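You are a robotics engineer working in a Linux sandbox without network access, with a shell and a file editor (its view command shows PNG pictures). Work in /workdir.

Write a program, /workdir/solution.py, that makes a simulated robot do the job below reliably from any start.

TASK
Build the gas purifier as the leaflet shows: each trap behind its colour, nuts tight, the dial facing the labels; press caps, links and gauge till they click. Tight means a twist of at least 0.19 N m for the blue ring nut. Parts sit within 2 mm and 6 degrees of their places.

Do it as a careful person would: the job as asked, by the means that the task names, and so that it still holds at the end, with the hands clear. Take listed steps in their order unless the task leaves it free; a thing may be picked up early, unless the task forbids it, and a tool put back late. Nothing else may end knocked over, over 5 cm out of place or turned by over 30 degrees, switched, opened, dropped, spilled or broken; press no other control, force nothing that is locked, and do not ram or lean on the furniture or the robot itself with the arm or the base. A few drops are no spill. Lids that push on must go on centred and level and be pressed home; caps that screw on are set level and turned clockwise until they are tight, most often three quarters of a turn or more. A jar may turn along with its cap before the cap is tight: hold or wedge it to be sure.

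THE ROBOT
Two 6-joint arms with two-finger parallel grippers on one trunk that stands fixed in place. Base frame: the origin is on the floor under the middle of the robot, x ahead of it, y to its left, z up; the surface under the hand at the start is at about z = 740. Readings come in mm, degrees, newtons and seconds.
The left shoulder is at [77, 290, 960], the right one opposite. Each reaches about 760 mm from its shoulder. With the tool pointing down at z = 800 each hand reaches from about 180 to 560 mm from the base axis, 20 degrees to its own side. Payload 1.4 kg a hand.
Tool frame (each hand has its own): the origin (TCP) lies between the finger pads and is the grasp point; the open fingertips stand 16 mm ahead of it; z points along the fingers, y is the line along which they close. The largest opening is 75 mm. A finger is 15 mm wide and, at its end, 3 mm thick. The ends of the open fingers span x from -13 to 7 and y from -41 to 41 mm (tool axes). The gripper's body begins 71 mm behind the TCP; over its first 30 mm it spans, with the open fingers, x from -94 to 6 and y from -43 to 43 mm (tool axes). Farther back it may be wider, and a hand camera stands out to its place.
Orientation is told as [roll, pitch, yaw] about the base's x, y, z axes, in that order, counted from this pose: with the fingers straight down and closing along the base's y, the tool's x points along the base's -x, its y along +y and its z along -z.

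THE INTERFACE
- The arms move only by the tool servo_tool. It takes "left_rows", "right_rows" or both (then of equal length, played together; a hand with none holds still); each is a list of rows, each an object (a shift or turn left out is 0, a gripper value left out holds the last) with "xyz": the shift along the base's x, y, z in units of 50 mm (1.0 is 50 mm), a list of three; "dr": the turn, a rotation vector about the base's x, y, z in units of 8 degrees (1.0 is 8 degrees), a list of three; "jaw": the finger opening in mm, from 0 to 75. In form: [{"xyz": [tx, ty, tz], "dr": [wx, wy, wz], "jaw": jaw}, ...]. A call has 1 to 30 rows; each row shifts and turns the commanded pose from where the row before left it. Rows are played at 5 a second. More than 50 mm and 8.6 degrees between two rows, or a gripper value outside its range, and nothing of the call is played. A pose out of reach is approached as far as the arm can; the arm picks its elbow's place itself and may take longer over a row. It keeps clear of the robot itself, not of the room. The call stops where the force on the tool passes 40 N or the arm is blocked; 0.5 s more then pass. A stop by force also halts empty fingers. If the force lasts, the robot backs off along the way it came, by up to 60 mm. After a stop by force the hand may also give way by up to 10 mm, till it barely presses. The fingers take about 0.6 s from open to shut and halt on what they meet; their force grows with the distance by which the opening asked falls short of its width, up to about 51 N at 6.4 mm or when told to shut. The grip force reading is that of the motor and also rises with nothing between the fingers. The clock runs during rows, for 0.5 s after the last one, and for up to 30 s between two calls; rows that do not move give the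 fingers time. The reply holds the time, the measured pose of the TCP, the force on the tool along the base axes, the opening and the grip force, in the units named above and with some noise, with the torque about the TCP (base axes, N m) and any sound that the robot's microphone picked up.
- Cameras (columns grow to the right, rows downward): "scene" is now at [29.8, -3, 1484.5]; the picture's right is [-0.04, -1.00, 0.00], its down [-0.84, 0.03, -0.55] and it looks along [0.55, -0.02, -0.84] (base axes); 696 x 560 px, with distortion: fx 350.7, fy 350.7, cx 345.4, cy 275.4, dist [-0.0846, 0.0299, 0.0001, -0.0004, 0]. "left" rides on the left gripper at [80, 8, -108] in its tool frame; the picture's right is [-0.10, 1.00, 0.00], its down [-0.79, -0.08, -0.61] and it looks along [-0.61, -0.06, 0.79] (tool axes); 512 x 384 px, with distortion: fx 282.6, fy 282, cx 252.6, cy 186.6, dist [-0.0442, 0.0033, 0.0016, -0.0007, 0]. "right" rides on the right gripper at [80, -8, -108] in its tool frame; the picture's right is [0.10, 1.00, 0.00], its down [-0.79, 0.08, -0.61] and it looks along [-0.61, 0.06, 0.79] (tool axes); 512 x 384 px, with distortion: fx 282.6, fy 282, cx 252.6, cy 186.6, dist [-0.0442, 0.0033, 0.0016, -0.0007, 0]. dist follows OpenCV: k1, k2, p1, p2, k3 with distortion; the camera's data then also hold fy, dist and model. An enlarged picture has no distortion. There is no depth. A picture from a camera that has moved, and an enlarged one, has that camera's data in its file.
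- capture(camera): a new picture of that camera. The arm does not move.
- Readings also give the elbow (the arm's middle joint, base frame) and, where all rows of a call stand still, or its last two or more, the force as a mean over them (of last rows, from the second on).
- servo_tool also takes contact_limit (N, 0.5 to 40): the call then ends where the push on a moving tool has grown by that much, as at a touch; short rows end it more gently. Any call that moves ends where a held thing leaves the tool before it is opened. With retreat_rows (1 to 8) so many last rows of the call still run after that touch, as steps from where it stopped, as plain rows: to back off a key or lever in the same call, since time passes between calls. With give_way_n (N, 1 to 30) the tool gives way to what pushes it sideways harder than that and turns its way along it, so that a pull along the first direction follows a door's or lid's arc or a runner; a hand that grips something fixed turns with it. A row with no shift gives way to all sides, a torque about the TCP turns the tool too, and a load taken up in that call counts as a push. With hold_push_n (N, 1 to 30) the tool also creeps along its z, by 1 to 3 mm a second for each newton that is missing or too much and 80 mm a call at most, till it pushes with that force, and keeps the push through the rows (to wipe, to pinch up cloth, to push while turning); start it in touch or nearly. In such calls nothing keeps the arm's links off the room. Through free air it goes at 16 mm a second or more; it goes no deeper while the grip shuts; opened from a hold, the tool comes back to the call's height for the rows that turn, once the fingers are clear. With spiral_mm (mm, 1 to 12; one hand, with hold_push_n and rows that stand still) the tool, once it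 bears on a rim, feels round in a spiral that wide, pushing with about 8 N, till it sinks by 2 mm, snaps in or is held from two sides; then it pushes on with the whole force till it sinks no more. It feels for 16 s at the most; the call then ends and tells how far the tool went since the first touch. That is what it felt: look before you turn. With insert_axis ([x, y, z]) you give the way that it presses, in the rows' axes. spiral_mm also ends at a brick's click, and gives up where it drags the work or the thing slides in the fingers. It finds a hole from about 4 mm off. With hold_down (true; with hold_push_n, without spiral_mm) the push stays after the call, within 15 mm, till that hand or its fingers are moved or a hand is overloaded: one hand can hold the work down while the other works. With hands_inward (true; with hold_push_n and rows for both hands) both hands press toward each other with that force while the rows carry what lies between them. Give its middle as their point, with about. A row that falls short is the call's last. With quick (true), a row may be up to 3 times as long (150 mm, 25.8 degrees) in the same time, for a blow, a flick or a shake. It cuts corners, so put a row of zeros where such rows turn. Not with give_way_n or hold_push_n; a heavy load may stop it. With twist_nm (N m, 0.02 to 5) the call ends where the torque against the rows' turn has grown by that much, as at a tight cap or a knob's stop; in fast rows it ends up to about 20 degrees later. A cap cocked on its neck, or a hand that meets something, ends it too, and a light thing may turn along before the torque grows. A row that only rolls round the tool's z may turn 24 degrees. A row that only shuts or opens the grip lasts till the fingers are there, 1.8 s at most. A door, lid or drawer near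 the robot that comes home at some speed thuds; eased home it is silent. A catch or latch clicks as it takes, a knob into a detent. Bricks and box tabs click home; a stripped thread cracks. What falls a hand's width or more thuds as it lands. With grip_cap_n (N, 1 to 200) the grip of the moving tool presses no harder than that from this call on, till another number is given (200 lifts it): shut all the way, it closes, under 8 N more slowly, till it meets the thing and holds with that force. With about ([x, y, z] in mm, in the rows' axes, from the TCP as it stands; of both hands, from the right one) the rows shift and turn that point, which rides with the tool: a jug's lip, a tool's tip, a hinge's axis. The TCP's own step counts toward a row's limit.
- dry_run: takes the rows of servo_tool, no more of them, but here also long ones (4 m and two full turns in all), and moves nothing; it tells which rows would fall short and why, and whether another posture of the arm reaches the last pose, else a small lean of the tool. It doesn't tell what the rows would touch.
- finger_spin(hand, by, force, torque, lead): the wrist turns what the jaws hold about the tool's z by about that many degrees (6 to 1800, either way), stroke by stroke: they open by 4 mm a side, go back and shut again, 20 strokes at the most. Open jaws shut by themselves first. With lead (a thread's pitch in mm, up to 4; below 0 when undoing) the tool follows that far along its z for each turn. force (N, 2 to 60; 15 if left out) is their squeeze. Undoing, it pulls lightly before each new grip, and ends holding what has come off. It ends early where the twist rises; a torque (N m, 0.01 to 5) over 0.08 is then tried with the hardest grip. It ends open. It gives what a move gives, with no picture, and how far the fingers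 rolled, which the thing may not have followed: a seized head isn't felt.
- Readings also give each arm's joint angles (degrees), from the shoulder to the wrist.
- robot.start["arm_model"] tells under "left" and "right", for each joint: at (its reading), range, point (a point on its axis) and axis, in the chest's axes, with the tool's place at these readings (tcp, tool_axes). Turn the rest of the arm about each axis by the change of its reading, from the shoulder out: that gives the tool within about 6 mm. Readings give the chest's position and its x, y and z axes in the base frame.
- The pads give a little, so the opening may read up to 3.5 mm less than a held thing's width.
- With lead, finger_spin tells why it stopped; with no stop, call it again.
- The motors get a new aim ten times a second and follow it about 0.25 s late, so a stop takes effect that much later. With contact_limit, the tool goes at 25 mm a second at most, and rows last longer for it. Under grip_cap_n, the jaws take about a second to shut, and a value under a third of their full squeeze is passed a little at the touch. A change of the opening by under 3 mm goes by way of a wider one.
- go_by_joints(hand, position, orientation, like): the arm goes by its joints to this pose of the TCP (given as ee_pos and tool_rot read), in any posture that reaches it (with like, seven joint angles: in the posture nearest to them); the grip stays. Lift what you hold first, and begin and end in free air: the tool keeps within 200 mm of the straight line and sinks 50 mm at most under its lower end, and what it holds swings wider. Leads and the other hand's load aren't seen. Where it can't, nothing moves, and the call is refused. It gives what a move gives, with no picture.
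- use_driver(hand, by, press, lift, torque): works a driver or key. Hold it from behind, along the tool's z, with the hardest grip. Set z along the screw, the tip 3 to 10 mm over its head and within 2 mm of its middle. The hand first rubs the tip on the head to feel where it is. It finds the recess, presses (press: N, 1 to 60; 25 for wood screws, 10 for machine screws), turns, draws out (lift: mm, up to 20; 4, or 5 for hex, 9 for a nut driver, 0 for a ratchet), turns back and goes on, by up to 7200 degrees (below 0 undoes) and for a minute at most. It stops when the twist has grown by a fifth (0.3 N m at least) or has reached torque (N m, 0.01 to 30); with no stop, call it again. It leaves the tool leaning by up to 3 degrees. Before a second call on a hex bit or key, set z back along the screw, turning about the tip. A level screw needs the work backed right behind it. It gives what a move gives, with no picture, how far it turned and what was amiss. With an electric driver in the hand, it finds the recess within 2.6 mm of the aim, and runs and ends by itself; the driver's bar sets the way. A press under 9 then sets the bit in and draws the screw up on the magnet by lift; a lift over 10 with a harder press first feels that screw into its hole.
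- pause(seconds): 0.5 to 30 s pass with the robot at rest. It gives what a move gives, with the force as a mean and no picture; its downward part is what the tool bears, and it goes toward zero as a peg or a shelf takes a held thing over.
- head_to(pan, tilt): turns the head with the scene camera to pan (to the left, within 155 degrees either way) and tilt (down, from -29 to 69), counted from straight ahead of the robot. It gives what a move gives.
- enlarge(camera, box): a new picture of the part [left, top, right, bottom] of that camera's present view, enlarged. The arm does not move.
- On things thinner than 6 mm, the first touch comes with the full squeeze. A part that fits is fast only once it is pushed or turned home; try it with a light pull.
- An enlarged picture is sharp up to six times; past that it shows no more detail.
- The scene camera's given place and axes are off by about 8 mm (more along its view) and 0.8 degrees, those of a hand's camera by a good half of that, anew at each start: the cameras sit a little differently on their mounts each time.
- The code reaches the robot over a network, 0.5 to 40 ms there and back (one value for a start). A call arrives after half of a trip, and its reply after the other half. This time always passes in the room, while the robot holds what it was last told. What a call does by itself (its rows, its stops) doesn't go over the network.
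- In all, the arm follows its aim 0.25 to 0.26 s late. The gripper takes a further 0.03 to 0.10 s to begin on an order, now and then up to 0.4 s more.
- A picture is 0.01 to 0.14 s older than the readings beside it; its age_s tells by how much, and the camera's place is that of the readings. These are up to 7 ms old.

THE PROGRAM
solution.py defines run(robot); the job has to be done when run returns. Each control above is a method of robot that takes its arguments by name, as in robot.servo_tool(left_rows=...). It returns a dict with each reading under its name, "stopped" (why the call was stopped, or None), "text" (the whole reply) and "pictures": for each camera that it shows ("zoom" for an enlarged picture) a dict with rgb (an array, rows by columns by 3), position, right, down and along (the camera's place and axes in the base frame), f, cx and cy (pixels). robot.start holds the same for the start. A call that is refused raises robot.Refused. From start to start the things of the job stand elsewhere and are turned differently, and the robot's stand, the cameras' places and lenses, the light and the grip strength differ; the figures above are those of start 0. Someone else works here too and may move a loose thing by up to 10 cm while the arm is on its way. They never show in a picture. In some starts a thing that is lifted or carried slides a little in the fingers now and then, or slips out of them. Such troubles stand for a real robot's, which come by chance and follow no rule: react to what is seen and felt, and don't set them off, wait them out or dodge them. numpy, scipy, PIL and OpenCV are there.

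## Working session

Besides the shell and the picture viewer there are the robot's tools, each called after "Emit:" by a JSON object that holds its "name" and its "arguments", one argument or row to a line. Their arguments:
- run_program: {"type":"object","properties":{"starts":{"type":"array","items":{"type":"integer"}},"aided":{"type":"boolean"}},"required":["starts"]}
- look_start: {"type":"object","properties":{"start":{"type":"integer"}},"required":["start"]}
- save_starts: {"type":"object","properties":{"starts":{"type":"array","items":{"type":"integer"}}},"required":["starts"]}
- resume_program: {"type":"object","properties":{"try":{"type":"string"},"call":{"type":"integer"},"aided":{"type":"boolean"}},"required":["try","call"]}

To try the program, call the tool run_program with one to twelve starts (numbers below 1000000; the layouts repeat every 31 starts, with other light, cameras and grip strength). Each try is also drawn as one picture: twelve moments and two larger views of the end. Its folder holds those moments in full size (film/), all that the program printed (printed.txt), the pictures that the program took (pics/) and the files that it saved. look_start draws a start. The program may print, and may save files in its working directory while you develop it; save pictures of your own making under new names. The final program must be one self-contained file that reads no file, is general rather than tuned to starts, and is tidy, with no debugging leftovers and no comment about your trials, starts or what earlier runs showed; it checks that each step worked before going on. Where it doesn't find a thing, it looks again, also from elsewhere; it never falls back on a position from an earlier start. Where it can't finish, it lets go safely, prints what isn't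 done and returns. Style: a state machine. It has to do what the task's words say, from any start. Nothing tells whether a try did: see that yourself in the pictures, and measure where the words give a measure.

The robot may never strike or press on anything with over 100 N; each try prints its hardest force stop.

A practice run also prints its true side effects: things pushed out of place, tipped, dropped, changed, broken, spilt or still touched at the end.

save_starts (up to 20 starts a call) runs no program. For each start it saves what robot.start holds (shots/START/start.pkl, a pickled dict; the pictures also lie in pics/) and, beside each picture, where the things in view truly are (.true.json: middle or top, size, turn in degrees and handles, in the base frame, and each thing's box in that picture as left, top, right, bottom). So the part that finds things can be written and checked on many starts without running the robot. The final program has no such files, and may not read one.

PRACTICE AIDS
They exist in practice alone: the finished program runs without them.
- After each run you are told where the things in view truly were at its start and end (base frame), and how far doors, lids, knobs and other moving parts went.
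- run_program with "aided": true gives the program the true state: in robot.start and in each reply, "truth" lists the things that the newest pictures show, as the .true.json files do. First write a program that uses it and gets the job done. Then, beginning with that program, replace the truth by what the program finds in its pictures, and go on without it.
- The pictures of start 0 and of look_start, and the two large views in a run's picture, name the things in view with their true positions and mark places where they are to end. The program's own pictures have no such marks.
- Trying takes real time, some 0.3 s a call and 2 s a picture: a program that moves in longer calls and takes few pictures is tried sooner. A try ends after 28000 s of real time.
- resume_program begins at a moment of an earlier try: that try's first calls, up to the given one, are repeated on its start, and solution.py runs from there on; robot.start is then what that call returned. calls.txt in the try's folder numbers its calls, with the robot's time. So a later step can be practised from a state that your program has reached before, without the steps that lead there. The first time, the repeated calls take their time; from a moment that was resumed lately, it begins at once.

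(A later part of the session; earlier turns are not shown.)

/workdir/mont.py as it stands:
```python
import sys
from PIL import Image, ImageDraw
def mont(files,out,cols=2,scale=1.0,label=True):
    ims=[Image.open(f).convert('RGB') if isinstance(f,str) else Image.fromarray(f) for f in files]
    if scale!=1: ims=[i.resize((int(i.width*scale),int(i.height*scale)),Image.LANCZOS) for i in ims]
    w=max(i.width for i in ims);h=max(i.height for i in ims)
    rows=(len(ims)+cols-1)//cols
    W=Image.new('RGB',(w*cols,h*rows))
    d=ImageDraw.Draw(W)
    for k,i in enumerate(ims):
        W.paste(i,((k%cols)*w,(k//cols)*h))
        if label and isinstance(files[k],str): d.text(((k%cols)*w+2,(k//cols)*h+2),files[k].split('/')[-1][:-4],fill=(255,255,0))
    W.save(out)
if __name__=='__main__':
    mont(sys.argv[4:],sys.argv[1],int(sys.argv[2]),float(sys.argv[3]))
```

```bash
cd /workdir && sed -n 1,290p src/80_builder.py
```

```text
# ---------------------------------------------------------------- the state machine

THREAD, NUT_TRAVEL, TIGHT = 1.5, 4.5, 0.5
MOST_SETBACKS, MOST_MOVES, MOST_DABS = 12, 14, 20


class State(Enum):
    SURVEY = auto()
    LOOK = auto()
    CALIBRATE = auto()
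    CHOOSE = auto()
    INSPECT = auto()
    SEARCH = auto()
    APPROACH = auto()
    GRASP = auto()
    SLIDE = auto()
    RAKE = auto()
    CARRY = auto()
    SET_DOWN = auto()
    INSERT = auto()
    PRESS = auto()
    RELEASE = auto()
    CHECK = auto()
    TIGHTEN = auto()
    RECOVER = auto()
    FINISH = auto()
    END = auto()


DEEDS = {State.APPROACH: "take", State.GRASP: "take", State.CARRY: "fit", State.INSERT: "fit", State.PRESS: "fit",
         State.CHECK: "fit", State.TIGHTEN: "turn"}


def way_out(tool):
    """The direction nearest to straight up in which open fingers come off a thing."""
    return unit(EZ - tool[2, 1] * tool[:3, 1])


def round_about(thing, factor):
    return thing.middle + factor * (thing.corners - thing.middle)


class Hunch:
    """Where an opening may lie round its measured place; the doubt is greatest along the camera's line of sight."""
    REACH, STEP = 4.5, 0.25

    def __init__(self, sight):
        ticks = np.arange(-self.REACH, self.REACH + 0.01, self.STEP)
        self.spots = np.stack(np.meshgrid(ticks, ticks), -1)
        spread = 0.75 ** 2 * np.eye(2) + 1.8 ** 2 * np.outer(sight[:2], sight[:2])
        self.chance = np.exp(-0.5 * np.sum(self.spots @ np.linalg.inv(spread) * self.spots, -1))

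    def rule_out(self, spot):
        self.chance *= 1 - 0.8 * np.exp(-np.sum((self.spots - spot) ** 2, -1))

    def best(self):
        return self.spots.reshape(-1, 2)[cv2.GaussianBlur(self.chance, (0, 0), 0.8 / self.STEP).argmax()]


class Builder:
    """Builds the purifier. Each state is the method of its name, which returns the next state or raises a Setback."""

    def __init__(self, robot):
        self.link = Link(robot)
        self.arms = [Arm(self.link, side) for side in ("left", "right")]
        self.scene = Scene(self.link)
        self.planner = Planner(self.scene, self.arms)
        self.steps = leaflet()
        self.unsure, self.prepared, self.plate_goal = list(self.arms), False, None
        self.move, self.grip, self.bias = None, np.eye(4), np.zeros(3)
        self.setbacks, self.moves, self.stuck, self.trouble, self.inspected = 0, 0, 0, "", True

    def run(self, state=State.SURVEY):
        while state is not State.END:
            try:
                state = getattr(self, state.name.lower())()
            except (Setback, ValueError, IndexError, cv2.error) as setback:
                state = self.note(state, setback)

    def note(self, state, setback):
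        """Counts a setback and makes the grasp or the place that led to it dearer."""
        move, self.trouble = self.move, str(setback)
        self.setbacks, self.stuck = self.setbacks + 1, self.stuck + 1 if state is State.RECOVER else 0
        self.inspected = state is State.INSPECT
        if state is State.SET_DOWN:
            self.planner.shunned.append(drum(10, -50, 50, shift(move.goal[:3, 3])))
        if state in DEEDS:
            move.thing.examined = False
            self.planner.grudge(move.thing.kind, DEEDS[state])[self.arms.index(move.arm), move.grasp] += 0.6
        return State.RECOVER if self.setbacks < 2 * MOST_SETBACKS else State.FINISH

    def pending(self):
        """The jobs of the leaflet's first unfinished step: one that is begun first, then the farthest."""
        jobs = next(filter(None, ([job for job in step if not job.done] for step in self.steps)), [])
        return sorted(jobs, key=lambda job: (not job.thing, -(self.scene.plate.pose @ job.seat)[0, 3]))

    def accept(self, job, thing):
        """Counts a part as sitting at its seat."""
        job.thing = thing
        self.scene.fitted.append(thing)
        return State.LOOK if job.kind is NUT else self.complete(job)

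    def complete(self, job):
        job.done, self.setbacks, self.moves = True, 0, 0
        self.planner.grudges, self.planner.shunned = {}, []
        return State.LOOK

    # ---- what is in the hand

    @property
    def load(self):
        """The held thing, at the pose that follows from the hand's."""
        thing = self.move.thing
        thing.pose = self.move.arm.tool @ self.grip
        return thing

    def hold(self, move):
        self.planner.carried, self.scene.held = move, [move.thing] if move else []
        self.link.sounds.clear()

    def gripping(self):
        return -5 < self.move.arm.gap - self.move.thing.kind.widths[self.move.grasp] < 2 and self.move.arm.gap > 3

    def clicked(self):
        return any("snap" in sound or "click" in sound for sound in self.link.sounds)

    def see_load(self, mm, degrees):
        """Measures how the held thing sits in the fingers, where it may have shifted and turned by so much."""
        if not self.gripping():
            raise Setback(f"the {self.load.kind.name} has slipped")
        tool, view = self.move.arm.tool, self.move.arm.look(round_about(self.load, 1.25 + max(mm) / 25))
        edges = visible_edges(view, [self.load.body], self.scene.screens(view, self.load))
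        fit = seek([(view, *edges)], carry(tool, 9 * EZ), belief(mm, degrees, tool[:3, :3]))
        if fit.score > 0.25:
            self.grip = inverse(tool) @ fit.motion @ tool @ self.grip
        return fit.score

    def miss(self):
        """By how much the held thing is off its goal, as the hand's camera sees it: a shift and a turn."""
        scene, job = self.scene, self.move.job
        self.see_load((1.5, 0.3, 1.5), (1, 1.5, 0.3))
        landmarks = scene.landmarks(*scene.loose, *scene.boards) if job else scene.landmarks()
        if not self.move.arm.fix(landmarks, [self.load.body]) and job:
            raise Setback("the plate is not where it was")
        return screw_of(self.load.pose @ inverse(self.move.goal), self.move.goal[:3, 3])

    def tool_for(self, height):
        """The tool's pose that brings the held thing to a height above its goal, as straight as the joints allow."""
        arm, goal = self.move.arm, shift(self.bias + height * EZ) @ self.move.goal
        askew = turn_of((self.move.thing.kind.grasps[self.move.grasp] @ self.grip)[:3, :3])
        for share in np.linspace(0, 1, 6):
            left = np.r_[share * askew[:2], askew[2] * (1 if self.move.thing.kind.round else share)]
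            T = goal @ pose(turn(left)) @ inverse(self.grip)
            if leeway(arm.joints_for(T)) > DEG:
                break
        return T

    def hover(self, height):
        """Brings the held thing to a height above its goal and learns what the arm misses that by."""
        self.move.arm.run_up(self.tool_for(height))
        miss = self.miss() - height * np.eye(6)[2]
        if miss[2] > 8 or norm(miss[:2]) > 14:
            raise Setback(f"the {self.load.kind.name} does not get to its place")
        self.bias -= 0.7 * np.clip(miss[:3], -4, 4)
        return miss

    def push(self, force):
        """Presses the held thing down with a force."""
        arm = self.move.arm
        path = [arm.joints_for(shift(0, 0, -1) @ arm.tool)] * 3
        arm.follow(path, arm.loads(path, -force * EZ, carry(self.grip, 5 * EZ)), rest=1)

    def let_go(self, spare, height):
        arm = self.move.arm
        arm.open(arm.gap + 1 + spare)
        self.hold(None)
        arm.glide(shift(12 * way_out(arm.tool)) @ arm.tool, 6)
        arm.rise(height - 12)

    def view_from(self, arm, point, distance, elevation, aside):
        """Turns a hand's camera on a point, from as near to the given distance and direction as it can."""
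        azimuth, room = heading(point - arm.root) + aside * arm.sign * DEG, self.scene.room()
        axes = leaning_hand(azimuth, (70 - elevation) * DEG)
        sight = turn(azimuth * EZ) @ turn(elevation * DEG * EY) @ EX
        for extra in range(0, 200, 20):
            T = shift(point - distance * sight + extra * EZ - carry(axes, arm.mount[:3, 3])) @ axes
            q = np.clip(arm.joints_for(T), LOWEST + 5 * DEG, HIGHEST - 5 * DEG)
            if clearance(arm.balls(q, arm.gap), room.floors + room.solids) > 35:
                break
        arm.travel(room, q)
        arm.play((), rest=1)
        return arm.fix(self.scene.landmarks())

    # ---- states

    def survey(self):
        for arm in self.arms:
            arm.sweep([arm.home])
        self.scene.survey()
        return State.LOOK

    def look(self):
        scene, carried = self.scene, self.planner.carried
        if carried:
            carried.arm.travel(scene.room(), carried.arm.above(carried.tool, 130), carry(self.grip, carried.thing.kind.corners))
        for arm in () if carried else self.arms:
            arm.park(scene.room())
        before = scene.plate.corners
        scene.update(carried.arm.screens() if carried else ())
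        if norm(scene.plate.corners - before, axis=1).max() > 20:
            self.prepared, self.plate_goal = len(scene.fitted) > 3, None
        for tower in zip(*self.steps[1:4]):
            if tower[0].done and not tower[-1].done and not scene.still_there(scene.view, copy(tower[0].thing)):
                for job in tower:
                    scene.fitted = [thing for thing in scene.fitted if thing is not job.thing]
                    job.thing, job.done, job.turned = None, False, 0.0
                raise Setback(f"the {tower[0].kind.name} has left its socket")
        return State.CALIBRATE if self.unsure and not carried else State.CHOOSE

    def calibrate(self):
        """Learns where an arm's hand truly is, from views of the plate and of the board on its side."""
        arm, plate = self.unsure[0], self.scene.plate
        board = min(self.scene.boards + [plate], key=lambda thing: norm(thing.middle - arm.root))
        arm.forget()
        arm.open(WIDEST)
        swerve = 12 * np.sin(2.0 * self.setbacks)
        fingers, found = arm.find_fingers(), []
        for thing, *where in ((plate, 340, 62, 0), (board, 300, 66, 20), (board, 280, 42, -25), (plate, 270, 45, -25),
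                              (plate, 260, 55, 30)):
            found.append(self.view_from(arm, thing.middle, *np.add(where, (0, 0, swerve))))
            fingers = fingers or arm.find_fingers()
        if not (fingers and sum(map(bool, found)) >= 4):
            raise Setback(f"the {arm.side} hand's camera does not find the plate")
        self.unsure.remove(arm)
        arm.park(self.scene.room())
        return State.CALIBRATE if self.unsure else State.CHOOSE

    def choose(self):
        planner, jobs = self.planner, self.pending()
        self.moves += 1
        spent = self.setbacks >= MOST_SETBACKS or self.moves > MOST_MOVES + self.setbacks
        if planner.carried:
            thing = planner.carried.thing
            move = planner.fit(jobs[0]) if thing.kind is jobs[0].kind and self.prepared and not spent else None
            move = move or planner.aside(thing, [])
            if not move:
                raise Setback(f"no place for the {thing.kind.name} is in reach")
            self.move = move
            return State.CARRY
        if not jobs or spent:
            return State.FINISH
        if not self.inspected and any(job.kind in self.scene.missing() for job in jobs):
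            return State.INSPECT
        move = None if self.prepared else self.preparation()
        for job in jobs:
            if job.thing and not move:
                move = planner.tighten(job)
            move = move or (None if job.thing else planner.fit(job))
        if not move and any(job.kind in self.scene.missing() for job in jobs):
            return State.SEARCH
        move = move or planner.unblock(jobs[0])
        if not move:
            raise Setback(f"no hand can get at the {jobs[0].kind.name}")
        self.move, move.arm.aim = move, None
        return State.TIGHTEN if move.stroke else State.APPROACH

    def preparation(self):
        """Before the build: slides the plate into easy reach, and brings out parts that would get shut in."""
        if self.plate_goal is None:
            self.plate_goal = self.planner.plate_goal()
        move = (self.plate_goal is not None and self.planner.drag(self.plate_goal)) or self.planner.fetch_early()
        self.prepared = not move or self.moves > MOST_MOVES - 5
        return move

    def inspect(self):
        """Looks whether a lost part has landed at or on one of its seats."""
        scene, self.inspected = self.scene, True
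        for job in self.pending():
            if job.kind in scene.missing() and not job.thing:
                seated = Thing(job.kind, scene.plate.pose @ job.seat)
                arm = min(self.arms, key=lambda arm: norm(arm.root - scene.plate.middle))
                self.view_from(arm, seated.middle + job.entry / 2 * EZ, 230, 55, 0)
                perched = Thing(job.kind, shift(0, 0, job.entry) @ seated.pose)
                view = arm.look(np.vstack([round_about(seated, 1.8), round_about(perched, 1.8)]))
                thing = best_of([scene.leaning([scene.view, view], copy(guess)) for guess in (seated, perched)])[0]
                if thing.merit > 0.27:
                    if norm(thing.middle - seated.middle) < 4 and thing.pose[2, 2] > np.cos(6 * DEG) and not job.clicks:
                        return self.accept(job, seated)
```

```bash
cd /workdir && sed -n 291,560p src/80_builder.py; cat dev/hook.py
```

```text
                    thing.examined = True
                    scene.loose.append(thing)
        return State.LOOK

    def search(self):
        """Looks for missing parts with the hands' cameras, from several sides."""
        scene = self.scene
        count = len(scene.loose)
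        for arm in self.arms:
            places = [scene.plate.middle + (x, 60 * arm.sign, 0) for x in (80, -60)]
            for place, aside in product(places + [(x, 380 * arm.sign, TABLE) for x in (450, 650)], (-30, 30)):
                view = self.view_from(arm, np.array(place), 260, 58, aside)
                scene.search(view or arm.look())
                if len(scene.loose) > count:
                    return State.LOOK
            arm.park(scene.room())
        raise Setback("not found: " + ", ".join(kind.name for kind in scene.missing()))

    def approach(self):
        """Brings the open hand over a thing and measures it from there."""
        scene, move = self.scene, self.move
        arm, thing, kind = move.arm, move.thing, move.thing.kind
        height = 40 + max(thing.corners[:, 2].max() - move.tool[2, 3] - 10, 0)
        arm.open(kind.widths[move.grasp] + PICK_SPARE)
        arm.travel(scene.room(), arm.above(move.tool, height))
        arm.play((), rest=1)
        wide, before = arm.fix(scene.landmarks()), thing.pose
        if kind is SOCKET:
            if not wide:
                raise Setback("the plate is not where it was")
            return State.GRASP
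        plain = thing.upright and thing.merit > 0.4 and kind is not GAUGE and not self.setbacks
        if not thing.examined and not plain:
            scene.reconsider(arm.look(round_about(thing, 2), 1.4), thing)
            thing.examined = True
            if thing.merit > 0.2 and norm(screw_of(thing.pose @ inverse(before), thing.middle) / np.repeat([6, 8 * DEG], 3)) > 1:
                return State.LOOK
        view = arm.look(round_about(thing, 1.5))
        prior = belief((3, 3, 1.2), (0.3, 0.3, 0.1 if kind.round else 5) if thing.upright else 2.5)
        fit = seek([(view, *visible_edges(view, [thing.body], scene.screens(view, thing)))], thing.middle, prior)
        if fit.score < 0.25:
            scene.loose.remove(thing)
            raise Setback(f"the {kind.name} is not where it was")
        thing.pose = fit.motion @ thing.pose
        move.tool = thing.pose @ inverse(before) @ move.tool
        return State.RAKE if move.rakes else State.GRASP

    def grasp(self):
        move = self.move
        arm, thing = move.arm, move.thing
        if abs(move.tool[2, 1]) > 0.2:
            arm.glide(shift(18 * way_out(move.tool)) @ move.tool, 10)
        arm.glide(move.tool, 10, rest=1)
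        landed = inverse(arm.tool) @ move.tool
        arm.shut()
        if not self.gripping():
            raise Setback(f"the fingers missed the {thing.kind.name}")
        self.grip = shift(landed[0, 3], 0, landed[2, 3]) @ inverse(thing.kind.grasps[move.grasp])
        if thing.kind is SOCKET:
            return State.SLIDE
        height = self.planner.lift(thing)
        self.scene.loose.remove(thing)
        self.hold(move)
        arm.rise(height)
        return State.CARRY

    def slide(self):
        """Drags the plate by a socket."""
        arm = self.move.arm
        goal = self.move.goal @ inverse(self.scene.plate.pose) @ arm.tool
        for force in (8, 9, 10, 11, 12, 13):
            way = goal[:3, 3] - arm.tool[:3, 3]
            if norm(way) < 8:
                break
            path = arm.line(goal, 4)
            arm.follow(path, arm.loads(path, force * unit(way), 13 * EZ), rest=1)
        arm.relax()
        self.let_go(PICK_SPARE, 45)
        self.plate_goal = None
        return State.LOOK

    def rake(self):
        """Lays the shut fingers on a far thing and draws it nearer."""
        move, arm = self.move, self.move.arm
        way = (move.goal - move.thing.pose)[:3, 3] * (1, 1, 0)
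        arm.open(0)
        arm.glide(move.tool, 9, rest=1)
        path = arm.line(shift(way) @ move.tool, 4, move.tool)
        path = np.vstack([path[[0, 0, 0]], path])
        arm.follow(path, arm.loads(path, unit(way) - 4 * EZ, TIP * EZ), rest=1)
        arm.rise(60)
        return State.LOOK

    def carry(self):
        """Brings the held thing over its goal; one that sits badly in the fingers has to be taken anew."""
        move, room = self.move, self.scene.room()
        arm, job, self.bias = move.arm, move.job, np.zeros(3)
        self.hold(move)
        arm.travel(room, arm.above(self.tool_for(job.entry if job else 0), HOVER), carry(self.grip, move.thing.kind.corners))
        arm.play((), rest=1)
        seen = self.see_load((2.5, 0.5, 2.5), (4, 4, 1.5)) > 0.45 or self.see_load((5, 0.5, 6), (4, 15, 3)) > 0.25
        self.miss()
        if job:
            q = arm.joints_for(self.tool_for(job.release))
            if not seen or clearance(arm.balls(q, arm.gap), room.solids) < (0.5 if job.kind is SEAL else -2):
                move.job = None
                raise Setback(f"the {job.kind.name} sits badly in the fingers")
        return State.INSERT if job else State.SET_DOWN

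    def set_down(self):
        """Lets the thing go just over the table; a link or the gauge only when it hangs level and bears on nothing."""
        arm, thing, goal = self.move.arm, self.move.thing, self.move.goal
        floor = carry(goal, thing.kind.corners)[:, 2].min()
        self.hover(7)
        for slack in (1, 1, 1.2, 1.4, 1.7, 2, 20):
            lean, push = norm(self.hover(1.2)[3:5]), arm.reading("ft_force")[2]
            poised = thing.kind.round or (lean < 0.8 * DEG * slack and push < 1.3 * slack)
            if poised and self.load.corners[:, 2].min() - floor < min(2.2 * slack, 4):
                break
            self.bias[2] += 0.3 * np.clip(push - 1, 0, 5)
        else:
            raise Setback(f"the {thing.kind.name} does not get down to the table")
        T = self.load.pose
        self.let_go(PICK_SPARE + 6, 45 + max(thing.corners[:, 2].max() - arm.tool[2, 3] - 10, 0))
        thing.pose, thing.examined = shift(*(T - goal)[:2, 3], 0) @ goal, False
        self.scene.loose.append(thing)
        return State.LOOK

    def insert(self):
        """Dabs the part at its seat, correcting what the camera sees it miss by, till it goes in."""
        arm, job = self.move.arm, self.move.job
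        hunch = Hunch(unit(self.load.middle - (arm.tool @ arm.mount)[:3, 3]))
        deeper, force = (8, 3.5) if job.clicks else (7 + job.entry - job.caught, 0)
        self.hover(job.entry + 4)
        for dab in range(MOST_DABS):
            aim = hunch.best()
            arm.run_up(shift(*aim, 0) @ self.tool_for(job.entry + 4), deeper, force, carry(self.grip, 5 * EZ))
            if job.clicks and self.clicked():
                return State.RELEASE
            miss = self.miss()
            if norm(miss[:2]) < (3.5 if miss[2] < job.caught else 0.6 + 0.05 * dab if miss[2] < job.drop else 0):
                break
            hunch.rule_out(miss[:2])
            self.bias[:2] -= 0.5 * np.clip(miss[:2] - aim, -4, 4)
        else:
            raise Setback(f"the {job.kind.name} does not go in")
        if job.caught - job.release > 8:
            arm.glide(self.tool_for(job.release), 6, rest=1)
        return State.PRESS if job.clicks else State.RELEASE

    def press(self):
        for force in (3, 5, 7, 9, 12, 15, 18, 20):
            self.push(force)
            if self.clicked():
                return State.RELEASE
        raise Setback(f"the {self.move.job.kind.name} does not click")

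    def release(self):
        self.move.arm.relax()
        self.let_go(PLACE_SPARE + 2, 40)
        return State.CHECK

    def check(self):
        """Looks whether the part that was let go sits at its seat."""
        scene, move = self.scene, self.move
        arm, job, thing = move.arm, move.job, move.thing
        thing.pose = move.goal
        arm.play((), rest=1)
        arm.fix(scene.landmarks(*scene.loose, *scene.boards), [thing.body])
        view = arm.look(round_about(thing, 1.5))
        fit = seek([(view, *visible_edges(view, [thing.body], scene.screens(view, thing)))], move.goal[:3, 3],
                   belief((0.3, 0.3, 3), (3, 3, 0.1 if job.kind.round else 3)))
        off = screw_of(fit.motion, move.goal[:3, 3])
        if not job.clicks and (fit.score < 0.2 or off[2] > 4 or norm(off[3:]) > 8 * DEG):
            raise Setback(f"the {job.kind.name} does not sit at its seat")
        return self.accept(job, thing)

    def tighten(self):
        """Turns a nut clockwise, stroke by stroke, till it resists at the beginning of a stroke."""
        scene, move = self.scene, self.move
        arm, job, nut = move.arm, move.job, move.thing
        opening, landmarks = NUT.widths[move.grasp] + PLACE_SPARE + 2, scene.landmarks(nut, *scene.loose, *scene.boards)

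        def tool(angle):
            return shift(0, 0, nut.pose[2, 3] - move.goal[2, 3]) @ about(nut.middle, turn(-angle * EZ)) @ move.tool

        def swing_round(begin, end):
            angles = np.linspace(begin, end, int(abs(end - begin) / (7 * DEG)) + 2)[1:]
            arm.follow(arm.joints_for(np.array([tool(angle) for angle in angles])))

        angle = move.stroke / 2
        arm.open(opening)
        arm.travel(scene.room(), arm.above(tool(angle), 110))
        for height in (30, 0):
            if not arm.fix(landmarks, [nut.body]) and not height:
                raise Setback("the plate is not where it was")
            arm.glide(shift(0, 0, height) @ tool(angle), 10, rest=1)
        resisted = 0
        while resisted < 2:
            if job.turned > 2 * np.pi * (NUT_TRAVEL / THREAD + 2 + self.setbacks):
                raise Setback("the nut does not get tight")
            swing_round(angle, 0)
            arm.open(0)
            if not self.gripping():
                raise Setback("the fingers missed the nut")
            angle, twist = 0.0, 0.0
            while angle < move.stroke and twist < TIGHT:
                step = min((4 if twist > TIGHT / 2 or resisted else 10) * DEG, move.stroke - angle + 1e-9)
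                swing_round(angle, angle + step)
                angle, twist = angle + step, arm.reading("moment")[2]
            job.turned += max(angle - 5 * DEG, DEG)
            resisted = resisted + 1 if twist >= TIGHT else 0
            nut.pose[2, 3] = TABLE + job.seat[2, 3] - min(THREAD * job.turned / (2 * np.pi), NUT_TRAVEL)
            arm.follow([arm.q] * (3 if resisted else 1), jaw=opening)
        swing_round(angle, move.stroke / 2)
        arm.rise(110)
        if job.turned < 2 * np.pi * (NUT_TRAVEL / THREAD - 1 - self.setbacks):
            raise Setback("the nut resists too early")
        return self.complete(job)

    def recover(self):
        """Takes the strain off the arms, lets go of what is not carried, and backs away upward."""
        if not self.scene.furniture and not self.scene.loose and not self.scene.fitted:
            return State.SURVEY if self.setbacks < 3 else State.FINISH
        if self.planner.carried and self.move.job and self.move.job.clicks and self.clicked():
            return State.RELEASE
        for arm in self.arms:
            if norm(arm.q - arm.home) > 8 * DEG:
                arm.take_aim()
                if self.planner.carried and not self.gripping():
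                    self.hold(None)
                if not self.planner.carried and not arm.jaw:
                    arm.open(max(arm.gap, self.move.thing.kind.widths[self.move.grasp]) + PLACE_SPARE)
                level = TABLE + (230 if self.planner.carried else 150)
                arm.rise(np.clip(level - arm.tool[2, 3], 10, 130), min(25 * self.stuck, 75))
        return State.LOOK

    def finish(self):
        """Leaves the hands empty and clear, and tells what is not done."""
        try:
            if self.planner.carried:
                self.move.arm.lower()
                self.let_go(PICK_SPARE, 60)
            for arm in self.arms if self.scene.plate else ():
                arm.park(self.scene.room())
        except Setback as setback:
            print(f"The hands could not be taken clear: {setback}.")
        left = [job.kind.name for step in self.steps for job in step if not job.done]
        print(f"Not done: {', '.join(left)}. Last trouble: {self.trouble}." if left else "The purifier is built.")
        return State.END


def run(robot):
    cv2.setNumThreads(1)
    Builder(robot).run()


# ======== development hooks (not part of the final program)
import pickle,time,traceback,resource,sys,os
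np.set_printoptions(precision=1,suppress=True,linewidth=200)
_f=open('log.txt','w');_N=dict(calls=0,pic=0,state='',fit=None,sight=None)
def log(*a): print(*[f'{x:.2f}' if isinstance(x,(float,np.floating)) else x for x in a],file=_f,flush=True)
def sd(d): return f'{d[:3]}{d[3:]/DEG}'
def pitch_of(T): return int(round(np.arccos(np.clip(-T[2,2],-1,1))/DEG))
def tilt_of(T): return int(round(np.arccos(np.clip(T[2,2],-1,1))/DEG))
def shot(v,pts,tag,k=1.5):
    im=cv2.resize(v.rgb,None,fx=k,fy=k,interpolation=cv2.INTER_CUBIC)
    for u,w in np.clip((v.project(pts)+.5)*k-.5,-99,9999): cv2.circle(im,(int(u*16),int(w*16)),9,(255,255,0),-1,cv2.LINE_AA,4)
    _N['pic']+=1;os.makedirs('v',exist_ok=True);cv2.imwrite(f'v/{_N["pic"]:03d}_{_N["state"]}_{tag}.jpg',im[...,::-1],[1,85]);return f'#{_N["pic"]}'
def patch(cls):
    def deco(fn):
        old=getattr(cls,fn.__name__);setattr(cls,fn.__name__,lambda *a,**k:fn(old,*a,**k))
    return deco
@patch(Link)
def call(old,s,name,**k):
    _N['calls']+=1;r=old(s,name,**k)
    for l in r['text'].splitlines():
        if l.startswith('heard'): log('  !',l)
    if r['stopped']: log('  ! STOP',r['stopped'])
    for a in('left','right'):
        F=norm(r.get(a+'_ft_force',[0]))
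        if F>16 and name=='servo_tool' and a+'_rows' in k and _N['state'] not in('press','slide'): log('  ! force',a,r[a+'_ft_force'])
    return r
_seek=seek
def seek(sightings,pivot,prior,count=3):
    f=_seek(sightings,pivot,prior,count);who=sys._getframe(1).f_code.co_name;v,P,_=sightings[0];P=carry(f.motion,P)
    if who=='follow_plate': return f
    if who=='absorb' and sys._getframe(3).f_code.co_name=='miss' and f.score>.4: _N['fit']+=f' fix{f.score:.2f}/{f.count}';return f
    L=sys._getframe(1).f_locals
    if who in('approach','see_load','check') and v.f>400 and _N['state'] not in('insert','set_down'):
        t=L['self'].move.thing;os.makedirs('d',exist_ok=True);pickle.dump(dict(png=cv2.imencode('.png',v.rgb)[1],f=v.f,centre=v.centre,pose=v.pose,kind=t.kind.name,T=f.motion@t.pose,tool=L['self'].move.arm.tool,gap=L['self'].move.arm.gap,who=who),open(f'd/{_N["pic"]+1:03d}.pkl','wb'))
    n=shot(v,P,who);txt=f'{n} {who} {f.score:.2f}/{f.count} {sd(screw_of(f.motion,pivot))}'
    if who=='see_load' and sys._getframe(2).f_code.co_name=='miss': _N['fit']=f'{n} {f.score:.2f}/{f.count}'
    else: log('  ',txt)
    return f
def true_of(b,T,kind):
    c=carry(T,kind.middle);tr=b.link.readings.get('truth',[]);ts=[t for t in tr if all(w in t['name'] for w in kind.name.split()) and ('cap' in t['name'])==(kind is CAP)];p=[t for t in tr if 'plate' in t['name']]
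    if not ts or not p: return ''
    M=b.scene.plate.pose@inverse(pose(turn(EZ*p[0]['yaw']*DEG),p[0]['centre'][:2]+[740]));t=min(ts,key=lambda t:norm(carry(M,t['centre'])-c));return f'true{carry(M,t["centre"])-c}{t["tilt"]}'
@patch(Builder)
def miss(old,b):
    d=old(b);log('   miss',sd(d),_N['fit'],'F',b.move.arm.reading('ft_force'),true_of(b,b.load.pose,b.load.kind));return d
@patch(Arm)
def play(old,a,*x,**k):
    old(a,*x,**k);b=_N.get('b')
    if VERBOSE and _N['state']=='grasp': m=b.move;log('    g',sd(screw_of(inverse(m.tool)@a.tool,np.zeros(3))),a.gap,a.reading('ft_force'),true_of(b,a.tool@inverse(m.thing.kind.grasps[m.grasp]),m.thing.kind))
@patch(Builder)
def press(old,b):
    r=old(b)
    if 'truth' in b.link.readings: d=b.miss();a=b.move.arm;log('   HOME',b.load.kind.name,a.side,b.move.grasp,d[:3]@(a.tool@a.mount)[:3,:3])
    return r
@patch(Builder)
def note(old,b,state,e): log('SETBACK',state.name,str(e)[:75] if isinstance(e,Setback) else 'CRASH '+traceback.format_exc()[-700:]);return old(b,state,e)
@patch(Scene)
def update(old,s,screens):
    was=list(s.loose);P=s.plate.pose;old(s,screens);d=screw_of(s.plate.pose@inverse(P),s.plate.middle)
    ch=[f'-{t.kind.name}({t.merit:.2f})' for t in was if t not in s.loose]+[f'+{t.kind.name}{t.middle.round()}/{tilt_of(t.pose)}({t.merit:.2f})' for t in s.loose if t not in was]
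    log('   plate',s.plate.merit,sd(d) if norm(d[:3])>1 or abs(d[5])>.01 else '',*ch,'MISSING'*bool(s.missing()),*[k.name for k in s.missing()],shot(s.view,visible_edges(s.view,s.landmarks())[0],'head',1))
@patch(Scene)
def reconsider(old,s,v,t):
    a=f'{t.middle}/{tilt_of(t.pose)}({t.merit:.2f})';old(s,v,t);log('   reconsider',a,f'{t.middle}/{tilt_of(t.pose)}({t.merit:.2f})',shot(v,visible_edges(v,[t.body])[0],'recon'))
def _ids(link): return {**{k:v for k,v in globals().items() if isinstance(v,(type,Kind))},**{f'T{i}':k for i,k in enumerate([*TRAPS,*BOARDS])},'link':link}
def save(b):
    ids={id(v):k for k,v in _ids(b.link).items()};v,b.scene.view=b.scene.view,None;os.makedirs('s',exist_ok=True)
    for k in('tensor','field','colours'): b.scene.head.__dict__.pop(k,0)
    class P(pickle.Pickler):
        def persistent_id(s,o): return ids.get(id(o))
    with open(f's/{_N["calls"]}.pkl','wb') as f: P(f).dump((b,_N['state']))
    b.scene.view=v
def restore(path,link):
    ids=_ids(link)
    class U(pickle.Unpickler):
        def persistent_load(s,k): return ids[k]
    return U(open(path,'rb')).load()
def _wrap(name):
    old=getattr(Builder,name)
    def new(b):
        _N['state']=name;_N['b']=b;log(name.upper(),f'c{_N["calls"]} t{b.link.readings["time"]:.0f}')
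        if name in('look','carry'): save(b)
        if name=='choose' and STOP(b): return State.END
        r=old(b);m=b.move
        if name=='choose' and r in(State.APPROACH,State.CARRY,State.TIGHTEN): log('MOVE',m.thing.kind.name,m.arm.side,f'cost{m.cost:.1f} g{m.grasp}',m.thing.middle.round(),f'p{pitch_of(m.tool)}>{pitch_of(m.goal@m.thing.kind.grasps[m.grasp])}','seat' if m.job else 'table',m.goal[:3,3].round(),f'stroke{m.stroke/DEG:.0f}'*bool(m.stroke))
        if name=='grasp': log('   gap',m.arm.gap)
        if name=='tighten': log('   turned',m.job.turned/DEG,true_of(b,m.thing.pose,NUT))
        if name=='calibrate': log('  ',*[a.offsets/DEG for a in b.arms])
        return r
    setattr(Builder,name,new)
for _s in State:
    if _s is not State.END: _wrap(_s.name.lower())
STOP=lambda b:False
RESUME=None;VERBOSE=0
def run(robot):
    cv2.setNumThreads(1)
    try:
        if RESUME:
            robot.start['pictures']={c:robot.capture(camera=c)['pictures'][c] for c in('left','right','scene')}
            b,st=restore(RESUME,Link(robot));_N['calls']=int(RESUME.split('/')[-1][:-4])+3;b.run(State[st.upper()])
        else: Builder(robot).run()
    except Exception: log('CRASH',traceback.format_exc()[-900:])
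    log('END cpu',time.process_time(),'MB',resource.getrusage(0).ru_maxrss//1024)
```

```bash
cd /workdir && cat S R V mk; cat dev/x_hard.py; ./S 038 | cut -c1-160 | head -90
```

```text
#!/bin/sh
# S run: one summary per start
for d in /workdir/runs/$1_*; do s=${d##*/}; echo "== $s $(( ${s##*start} % 31 )) $(grep -v '^ *$' $d/printed.txt | tail -1 | cut -c1-200) moves $(grep -c ^MOVE $d/log.txt) dabs $(awk '/^INSERT/{f=1;n=-1;next} /^[A-Z]/{if(f)printf "%d ",n;f=0} /miss/{n++}' $d/log.txt)"; /workdir/L $s | awk '/^MOVE/{m=$2" "$3} /^[A-Z]* c[0-9]/{c=$2} /SETBACK|CRASH|Error|! force|heard/&&!/snap/{print " ",c,m,":",$0}' | cut -c1-150 | sed 's/SETBACK //;s/stopped in row//' | head -${2:-12}; done
#!/bin/sh
# R run from to [maxmiss]: compact log between calls
/workdir/L $1 | awk -v a=$2 -v b=$3 -v mm=${4:-6} '/^[A-Z_]* c[0-9]/{c=substr($2,2)+0;n=0} /^ miss/{if(++n>mm)next} c>=a&&c<b&&!/^(LOOK|CHOOSE|RECOVER|RELEASE|APPROACH|CHECK|GRASP|CARRY)|follow_plate|absorb 0.[4-9]|plate 0.[0-9]* #/' | sed 's/ fix0[^ ]*//;s/\. / /g;s/\.\]/]/g;s/ t[0-9]*$//' | cut -c1-${W:-150}
#!/usr/bin/env python3
# V runsuffix cols width [x0,y0,x1,y1 fractions] n n n ... -> /tmp/a.jpg
import sys,glob,cv2,numpy as np
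d=sorted(glob.glob('/workdir/runs/*'+sys.argv[1]))[-1];cols,W=int(sys.argv[2]),int(sys.argv[3]);box=(0,0,1,1);ims=[]
for a in sys.argv[4:]:
    if ',' in a: box=list(map(float,a.split(',')));continue
    im=cv2.imread(glob.glob(f'{d}/v/{int(a):03d}_*')[0]);h,w=im.shape[:2];im=im[int(box[1]*h):int(box[3]*h),int(box[0]*w):int(box[2]*w)]
    im=cv2.resize(im,(W,int(W*im.shape[0]/im.shape[1])),interpolation=cv2.INTER_AREA if W<im.shape[1] else cv2.INTER_CUBIC);cv2.putText(im,a,(2,14),0,.5,(0,0,255),2);ims.append(im)
rows=[]
for i in range(0,len(ims),cols):
    r=ims[i:i+cols];H=max(x.shape[0] for x in r);r=np.hstack([np.pad(x,((0,H-x.shape[0]),(0,0),(0,0))) for x in r]);rows.append(np.pad(r,((0,0),(0,W*cols-r.shape[1]),(0,0))))
cv2.imwrite('/tmp/a.jpg',np.vstack(rows),[1,90])
#!/bin/sh
# mk [extra python line]: dev build; "mk final": clean build
cd /workdir; if [ "$1" = final ]; then cat src/[0-9]*.py > solution.py; else (cat src/[0-9]*.py dev/hook.py; echo "$1") > solution.py; fi; python3 -m py_compile solution.py
STOP=lambda b:b.setbacks>3 or b.link.readings['time']>800
_choose=Builder.choose;EASYS=[];_N['rakes']=0
@patch(Planner)
def fit(old,p,job):
    easy=[t for t in p.scene.loose if t.kind is job.kind and any(norm(t.middle-e)<15 for e in EASYS)]
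    twin=copy(job.kind)
    for t in easy: t.kind=twin
    try: return old(p,job)
    finally:
        for t in easy: t.kind=job.kind
def choose(b):
    if not EASYS:
        easy=[t for t in b.scene.loose if t.kind in (*TRAPS,SLEEVE) and t.upright and b.planner.picks(t)[0].min()<2.2]
        EASYS.extend(t.middle for t in easy)
        for job in sum(b.steps,[]): job.done=job.kind in (SEAL,NUT,CAP)
        for t in easy: next(j for s in b.steps for j in s if j.kind is t.kind and not j.done).done=True
    if not b.planner.carried and _N['rakes']<3:
        m=cheapest(b.planner.rake(t) for t in b.scene.loose if t.kind is CAP)
        if m: _N['rakes']+=1;b.move=m;m.arm.aim=None;log('MOVE rake',m.thing.middle,carry(m.tool,TIP*EZ));return State.APPROACH
    return _choose(b)
Builder.choose=choose
== 038_start64 2 The purifier is built. moves 16 dabs 1 0 0 20 7 1 
  c459 gauge left : INSERT the gauge does not go in
  c562 gauge left : PRESS  4 (left hand): the arm was blocked; the commanded pose is no
== 038_start77 15  moves 13 dabs 2 1 1 0 
  c176 sleeve left : CARRY the plate is not where it was
  c193 sleeve left : SET_DOWN the sleeve does not get down to the table
  c460 gauge left : GRASP the fingers missed the gauge
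== 038_start80 18  moves 8 dabs 
  c169 socket right : SLIDE  4 (right hand): the arm was blocked; the commanded pose is n
  c221 sleeve right :  ! force right [-10.3, -2.7, 12.2]
  c221 sleeve right : SET_DOWN the sleeve does not get to its place
  c241 sleeve right : SET_DOWN the sleeve does not get to its place
  c261 sleeve right : CHOOSE no place for the sleeve is in reach
== 038_start83 21  moves 11 dabs 1 0 0 
== 038_start84 22 The purifier is built. moves 5 dabs 1 0 0 
== 038_start85 23  moves 6 dabs 
  c102 sleeve left : CARRY the plate is not where it was
  c154 sleeve right : CARRY the plate is not where it was
  c170 sleeve right : CARRY the plate is not where it was
  c186 sleeve right : CARRY the plate is not where it was
== 038_start86 24  moves 2 dabs 
  c116 socket right : CHOOSE there is no free place for the sleeve
  c124 socket right : CHOOSE there is no free place for the sleeve
  c132 socket right : CHOOSE there is no free place for the sleeve
  c140 socket right : CHOOSE there is no free place for the sleeve
== 038_start88 26  moves 1 dabs 
  c22  : CALIBRATE the left arm is held back
  c114 gauge left : CHOOSE there is no free place for the sleeve
  c122 gauge left : CHOOSE there is no free place for the sleeve
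  c130 gauge left : CHOOSE there is no free place for the sleeve
== 038_start89 27  moves 9 dabs 1 0 0 
  c80 sleeve right : GRASP the straight way is out of reach
  c115 sleeve left : GRASP the fingers missed the sleeve
  c244 link right :  ! heard: pop
  c271 gauge right : CARRY  8 (right hand): the held thing left the tool; the commanded 
  c321 gauge right : SEARCH the left arm is held back
== 038_start91 29 The purifier is built. moves 6 dabs 0 1 1 
```

```bash
cd /workdir && cat dev/lib.py | head -150; cat dev/f2.py; cat dev/g1.py
```

```text
import glob,pickle,sys,os
os.environ.setdefault('OMP_NUM_THREADS','1');os.environ.setdefault('OPENBLAS_NUM_THREADS','1')
sys.path.insert(0,'/workdir')
from mont import mont
for _f in sorted(glob.glob('/workdir/src/[0-9]*.py')): exec(compile(open(_f).read(),_f,'exec'))
np.set_printoptions(precision=2,suppress=True,linewidth=200)
def draw(view,pts,col=(255,255,0),im=None,k=2):
    if im is None: im=cv2.resize(view.rgb,None,fx=k,fy=k,interpolation=cv2.INTER_CUBIC)
    if len(pts):
      for u,v in (view.project(pts)+.5)*k-.5:
        if abs(u)<5000 and abs(v)<5000: cv2.circle(im,(int(u*16),int(v*16)),12,col,-1,cv2.LINE_AA,4)
    return im
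def load(run): return pickle.load(open(f'/workdir/runs/{run}/data.pkl','rb'))
def adjust(build,par,obs,free,iters=5,width=1.0,prior=1.0):
    """shape bundle adjustment: obs = list of [view,T,info]"""
    p0=dict(par)
    for it in range(iters):
        S=build(par);Ss=[build({**par,k:par[k]+1e-4}) for k in free]
        H=np.eye(len(free))/prior**2;g=np.array([p0[k]-par[k] for k in free])/prior**2;sc=[]
        for o in obs:
            v,T,info=o
            F=align([(v,*visible_edges(v,[(S,T)]))],T[:3,3],info,widths=(1.5*width,width));T=o[1]=F.motion@T;sc.append(F.score)
            eye=carry(inverse(T),v.eye);P,D=S.outline(eye)
            ok=v.shows(carry(T,P))&~S.hides(P,eye)
            for sh,Ts in v.screens: ok&=~sh.hides(carry(inverse(Ts)@T,P),carry(inverse(Ts),v.eye),1.5)
            dP=[(s.outline(eye)[0]-P)[ok]/1e-4@T[:3,:3].T for s in Ss]
            W=carry(T,P[ok]);px,n=v.normals(W,D[ok]@T[:3,:3].T);off,st=v.edges_near(px,n,int(3*width+1))
            li=st*np.exp(-.5*(off/width)**2);tot=li.sum(1);e=(li*off).sum(1)/(tot+1e-9);w=tot/(tot+.25)/(1.5*width)**2
            loc=carry(inverse(v.pose),W);fl=loc[:,:2]/loc[:,2:]
            sl=(np.c_[n,-(n*fl).sum(1)]*v.f/loc[:,2:])@v.pose[:3,:3].T
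            A=np.c_[sl,np.cross(W-T[:3,3],sl)];B=np.array([(d*sl).sum(1) for d in dP]).T
            AA=(A*w[:,None]).T@A+info;AB=(A*w[:,None]).T@B;K=np.linalg.solve(AA,AB)
            H+=(B*w[:,None]).T@B-AB.T@K;g+=B.T@(w*e)-K.T@(A.T@(w*e))
        d=np.linalg.solve(H,g)
        for k,x in zip(free,d): par[k]+=x*1.3
    sd=np.sqrt(np.diag(np.linalg.inv(H)))
    print('score',np.mean(sc).round(3),' '.join(f'{k}={par[k]:.2f}({s:.2f})' for k,s in zip(free,sd)))
def O(p): return type('o',(),p)
def adjust2(build,par,obs,free,iters=5,width=1.0,prior=1.0):
    """obs = list of [[(view,key)..],T,info]; build(par,key)"""
    p0=dict(par)
    for it in range(iters):
        cache={}
        def get(key):
            if key not in cache: cache[key]=(build(par,key),[build({**par,k:par[k]+1e-5},key) for k in free])
            return cache[key]
        H=np.eye(len(free))/prior**2;g=np.array([p0[k]-par[k] for k in free])/prior**2;sc=[]
        for o in obs:
            vs,T,info=o
            F=align([(v,*visible_edges(v,[(get(k)[0],T)])) for v,k in vs],T[:3,3],info,widths=(1.5*width,width));T=o[1]=F.motion@T;sc.append(F.score)
            A=[];B=[];E=[];Wt=[]
            for v,k in vs:
                S,Ss=get(k);eye=carry(inverse(T),v.eye);P,D=S.outline(eye)
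                ok=v.shows(carry(T,P))&~S.hides(P,eye)
                if not ok.any(): continue
                dP=[(s.outline(eye)[0]-P)[ok]/1e-5@T[:3,:3].T for s in Ss]
                W=carry(T,P[ok]);px,n=v.normals(W,D[ok]@T[:3,:3].T);off,st=v.edges_near(px,n,int(3*width+1))
                li=st*np.exp(-.5*(off/width)**2);tot=li.sum(1);E.append((li*off).sum(1)/(tot+1e-9));Wt.append(tot/(tot+.25)/(1.5*width)**2)
                loc=carry(inverse(v.pose),W);fl=loc[:,:2]/loc[:,2:]
                sl=(np.c_[n,-(n*fl).sum(1)]*v.f/loc[:,2:])@v.pose[:3,:3].T
                A.append(np.c_[sl,np.cross(W-T[:3,3],sl)]);B.append(np.array([(d*sl).sum(1) for d in dP]).T)
            A=np.vstack(A);B=np.vstack(B);e=np.concatenate(E);w=np.concatenate(Wt)
            AA=(A*w[:,None]).T@A+info;AB=(A*w[:,None]).T@B;K=np.linalg.solve(AA,AB)
            H+=(B*w[:,None]).T@B-AB.T@K;g+=B.T@(w*e)-K.T@(A.T@(w*e))
        d=np.linalg.solve(H,g)
        for k,x in zip(free,d): par[k]+=x*1.3
    sd=np.sqrt(np.diag(np.linalg.inv(H)))
    print('score',np.mean(sc).round(3),' '.join(f'{k}={par[k]:.2f}({s:.2f})' for k,s in zip(free,sd)))
def crop(v,P,half=200,k=2):
    c=np.clip(np.median(v.project(P),0)*k,half,v.size*k-half).astype(int)
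    return draw(v,P,k=k)[c[1]-half:c[1]+half,c[0]-half:c[0]+half]
def plot(panels,out='/workdir/pics/a.png',cols=3,w=420,h=260):
    ims=[]
    for title,series in panels:
        im=np.full((h,w,3),255,np.uint8);A=np.vstack([np.c_[x,y] for x,y in series]);lo,hi=A.min(0),A.max(0)+1e-9
        for k,(x,y) in enumerate(series):
            p=((np.c_[x,y]-lo)/(hi-lo)*[w-20,-(h-40)]+[10,h-10]).astype(int);c=[(220,0,0),(0,0,220),(0,150,0),(0,0,0),(200,120,0),(160,0,160)][k%6]
            cv2.polylines(im,[p],False,c,1,cv2.LINE_AA)
            for a in p: cv2.circle(im,tuple(map(int,a)),1,c,-1)
        cv2.putText(im,f'{title} x {lo[0]:.2f}..{hi[0]:.2f} y {lo[1]:.2f}..{hi[1]:.2f}',(4,14),0,.42,(0,0,0));im[0]=im[:,0]=0;ims.append(im)
    mont(ims,out,cols)
def views(run):
    out=[]
    for tag,d in pickle.load(open(glob.glob(f'/workdir/runs/{run}*/data.pkl')[0],'rb')):
        v=View.__new__(View);v.__dict__.update(d);v.free=None;[v.__dict__.pop(k,0) for k in('grain','tensor')];out.append((tag,v))
    return out
import json
def pic(path):
    d=json.load(open(path[:-4]+'.json'));d['rgb']=cv2.imread(path)[...,::-1];return d
def survey_pics(n):
    d=glob.glob(f'/workdir/runs/01[0789]_start{n}')[0]
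    return [pic(p) for p in sorted(glob.glob(d+'/pics/*_zoom.png'))]
def truth_of(n): return json.load(open(f'/workdir/shots/{n}/pics/000_scene.true.json'))['things']
def stitched(n,f=1300):
    vs=[View(p) for p in survey_pics(n)];w=vs[0];k=f/w.f;R=w.pose[:3,:3]
    K=np.array([[f,0,(w.centre[0]-58)*k],[0,f,(w.centre[1]-105)*k],[0,0,1]]);size=(int(580*k),int(300*k));out=np.zeros((size[1],size[0],3),np.uint8)
    for v in vs:
        H=K@R.T@v.pose[:3,:3]@np.linalg.inv([[v.f,0,v.centre[0]],[0,v.f,v.centre[1]],[0,0,1]])
        cv2.warpPerspective(v.rgb,H,size,out,cv2.INTER_CUBIC,cv2.BORDER_TRANSPARENT)
    return w,View(dict(rgb=out,f=f,cx=K[0,2],cy=K[1,2],position=w.eye,right=R[:,0],down=R[:,1],along=R[:,2]))
def kind_of(name): return PLATE if 'plate' in name else next((k for k in(CAP,SEAL,SLEEVE,NUT,LINK,GAUGE,*TRAPS) if all(w in name for w in k.name.split())),None)
def saved_scene(n,drop=(),pics=True):
    d=pickle.load(open(f'/tmp/sv{n}.pkl','rb'));sc=Scene(None);sc.furniture=d['furniture'];v=None
    if pics:
        w,v=stitched(n);sc.find_table(w);sc.plate=Thing(PLATE,sc.find_plate(v));sc.level(v);sc.find_boards(v);sc.level(v);w.pose=sc.correction@w.pose;sc.find_table(w)
    else: sc.plate=Thing(PLATE,d['things'][0][1]);sc.boards=[Thing(k,t[1]) for k,t in zip(BOARDS,d['things'][1:])];sc.outline=d['outline'];sc.low,sc.high=d['low'],d['high']
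    sc.loose=[Thing(kind_of(k),T) for k,T,p in d['things'][3:] if k not in drop];return sc,v,d['M']
import json
def cam_of(f):
    j=json.load(open(f));return pose(Rotation.from_matrix(np.c_[j['right'],j['down'],j['along']]).as_matrix(),j['position'])
def snapshot(run,call):
    ids={**{k:v for k,v in globals().items() if isinstance(v,(type,Kind))},**{f'T{i}':k for i,k in enumerate([*TRAPS,*BOARDS])},'link':O(dict(readings={},sounds=[]))}
    class U(pickle.Unpickler):
        def persistent_load(s,k): return ids[k]
    fs=sorted(int(os.path.basename(f)[:-4]) for f in glob.glob(f'/workdir/runs/{run}/s/*'));n=max(f for f in fs if f<=call)
    return U(open(f'/workdir/runs/{run}/s/{n}.pkl','rb')).load()[0]
def zooms(run):
    cs=[int(l.split()[0]) for l in open(f'/workdir/runs/{run}/calls.txt') if 'enlarge' in l]
    fs=sorted(glob.glob(f'/workdir/runs/{run}/pics/*_zoom.png'),key=lambda f:int(os.path.basename(f).split('_')[0]))
    return dict(zip(cs,fs))
class Replay:
    def __init__(s,run,call): s.z=zooms(run);s.c=call;s.readings={};s.sounds=[]
    def zoom(s,*a): s.c=min(c for c in s.z if c>s.c and cam_of(s.z[c][:-4]+'.json')[2,3]>1400) if s.c+1 not in s.z else s.c+1;return View(pic(s.z[s.c]))
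def looks(run): return [int(l.split()[1][1:]) for l in open(f'/workdir/runs/{run}/log.txt') if l.startswith('LOOK')]
def head_at(run,call):
    """builder before the LOOK at or before call, with that LOOK's picture"""
    c=max(x for x in looks(run) if x<=call);b=snapshot(run,c);b.scene.link=Replay(run,c);b.scene.photograph();b.scene.link=Replay(run,c);return b
def call_of(run,n):
    for l in open(f'/workdir/runs/{run}/log.txt'):
        if l[0].isupper() and len(l.split())>1 and l.split()[1][0]=='c' and l.split()[1][1:].isdigit(): c=int(l.split()[1][1:])
        if f'#{n} ' in l or l.rstrip().endswith(f'#{n}'): return c
def dview(run,n):
    d=pickle.load(open(f'/workdir/runs/{run}/d/{n:03d}.pkl','rb'));R=d['pose'][:3,:3]
    v=View(dict(rgb=cv2.imdecode(d['png'],1),f=d['f'],cx=d['centre'][0],cy=d['centre'][1],position=d['pose'][:3,3],right=R[:,0],down=R[:,1],along=R[:,2]))
    v.screens=[(FINGERS[s],d['tool']@shift(0,s*d['gap']/2,0)) for s in FINGERS];return v,d
def wide_before(run,n):
    """the hand's full picture taken at the same place as d/n"""
    v,d=dview(run,n);z=zooms(run);c=min(k for k in z if k>call_of(run,n));w=View(pic(z[c]));w.pose,w.screens=v.pose,v.screens;return w
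from lib import *
from f1 import arms,pitch_of
import time
def one(n):
    sc,_,_=saved_scene(n,pics=False);pl=Planner(sc,arms);t0=time.process_time();out=f'{n} h{pl.hardship(sc.plate.pose,99):.1f}:'
    goal=pl.plate_goal()
    while goal is not None:
        m=pl.drag(goal)
        if not m: out+=' NODRAG';break
        if m.thing.kind is SOCKET: out+=f' DRAG{m.arm.side[0]} {screw_of(goal@inverse(sc.plate.pose),sc.plate.middle)[[0,1,5]]} h{pl.hardship(goal,99):.1f}';sc.plate.pose=goal;break
        out+=' A'+m.thing.kind.name;m.thing.pose=m.goal
    while m:=pl.fetch_early(): out+=' E'+m.thing.kind.name;m.thing.pose=m.goal
    for step in leaflet():
        for job in sorted(step,key=lambda j:-(sc.plate.pose@j.seat)[0,3]):
            for k in range(5):
                m=pl.fit(job);u=''
                if not m: m=pl.unblock(job);u='U'
                if not m: out+=f' FAIL {job.kind.name}'+str([(t.middle.round().tolist(),float(pl.picks(t)[0].min().round(1))) for t in sc.loose if t.kind is job.kind]);break
                G=m.thing.kind.grasps[m.grasp];u+="RAKE"*m.rakes
                if u or k>1 or m.goal[2,2]<.9 or m.cost>11: out+=f' {u}{m.thing.kind.name[:3]}{m.arm.side[0].upper()}{pitch_of(m.tool):.0f}>{pitch_of(m.goal@G):.0f}'+(f'({m.cost:.0f})' if m.job else '~' if m.goal[2,2]>.99 else '_')
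                m.thing.pose=m.goal
                if m.job: sc.loose.remove(m.thing);sc.fitted.append(m.thing);break
    return out+f' {time.process_time()-t0:.0f}s'
if __name__=='__main__':
    import multiprocessing as mp
    with mp.Pool(2) as p:
        for o in p.imap(one,[int(a) for a in sys.argv[1:]] or range(31)): print(o,flush=True)
from lib import *
import time
def desc(t): return f'{t.middle.round()} t{np.degrees(np.arccos(min(t.pose[2,2],1))):.0f} h{np.degrees(heading(t.pose[:,1])):.0f} m{t.merit:.2f}'
def cut(v,t,half):
    c=v.project(t.middle).astype(int);x,y=np.clip(c-half,0,v.size-2*half);k=100/half
    im=cv2.resize(v.rgb[y:y+2*half,x:x+2*half],(200,200),interpolation=cv2.INTER_CUBIC)
    for u,w in (v.project(visible_edges(v,[t.body])[0])-(x,y)+.5)*k-.5: cv2.circle(im,(int(u*16),int(w*16)),6,(255,255,0),-1,cv2.LINE_AA,4)
    return im
if __name__=='__main__':
  ims=[]
  for run,n in [('034_start32',x) for x in(292,300,309,316,328,338)]+[('034_start34',x) for x in(257,264,270)]:
    b=head_at(run,call_of(run,n));sc=b.scene;sc.loose=[t for t in sc.loose if t.kind is not GAUGE];sc.held=[];t0=time.time();sc.search(sc.view)
    g=[t for t in sc.loose if t.kind is GAUGE]
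    if not g: print(run,n,'none');continue
    t=g[0];a=desc(t);ims.append(cut(sc.view,t,55));w=wide_before(run,n);t1=time.time();sc.reconsider(w,t);print(run,n,a,'->',desc(t),f'{t1-t0:.1f} {time.time()-t1:.1f}');ims.append(cut(w,t,90))
  mont(ims,'/tmp/a.png',6)
```

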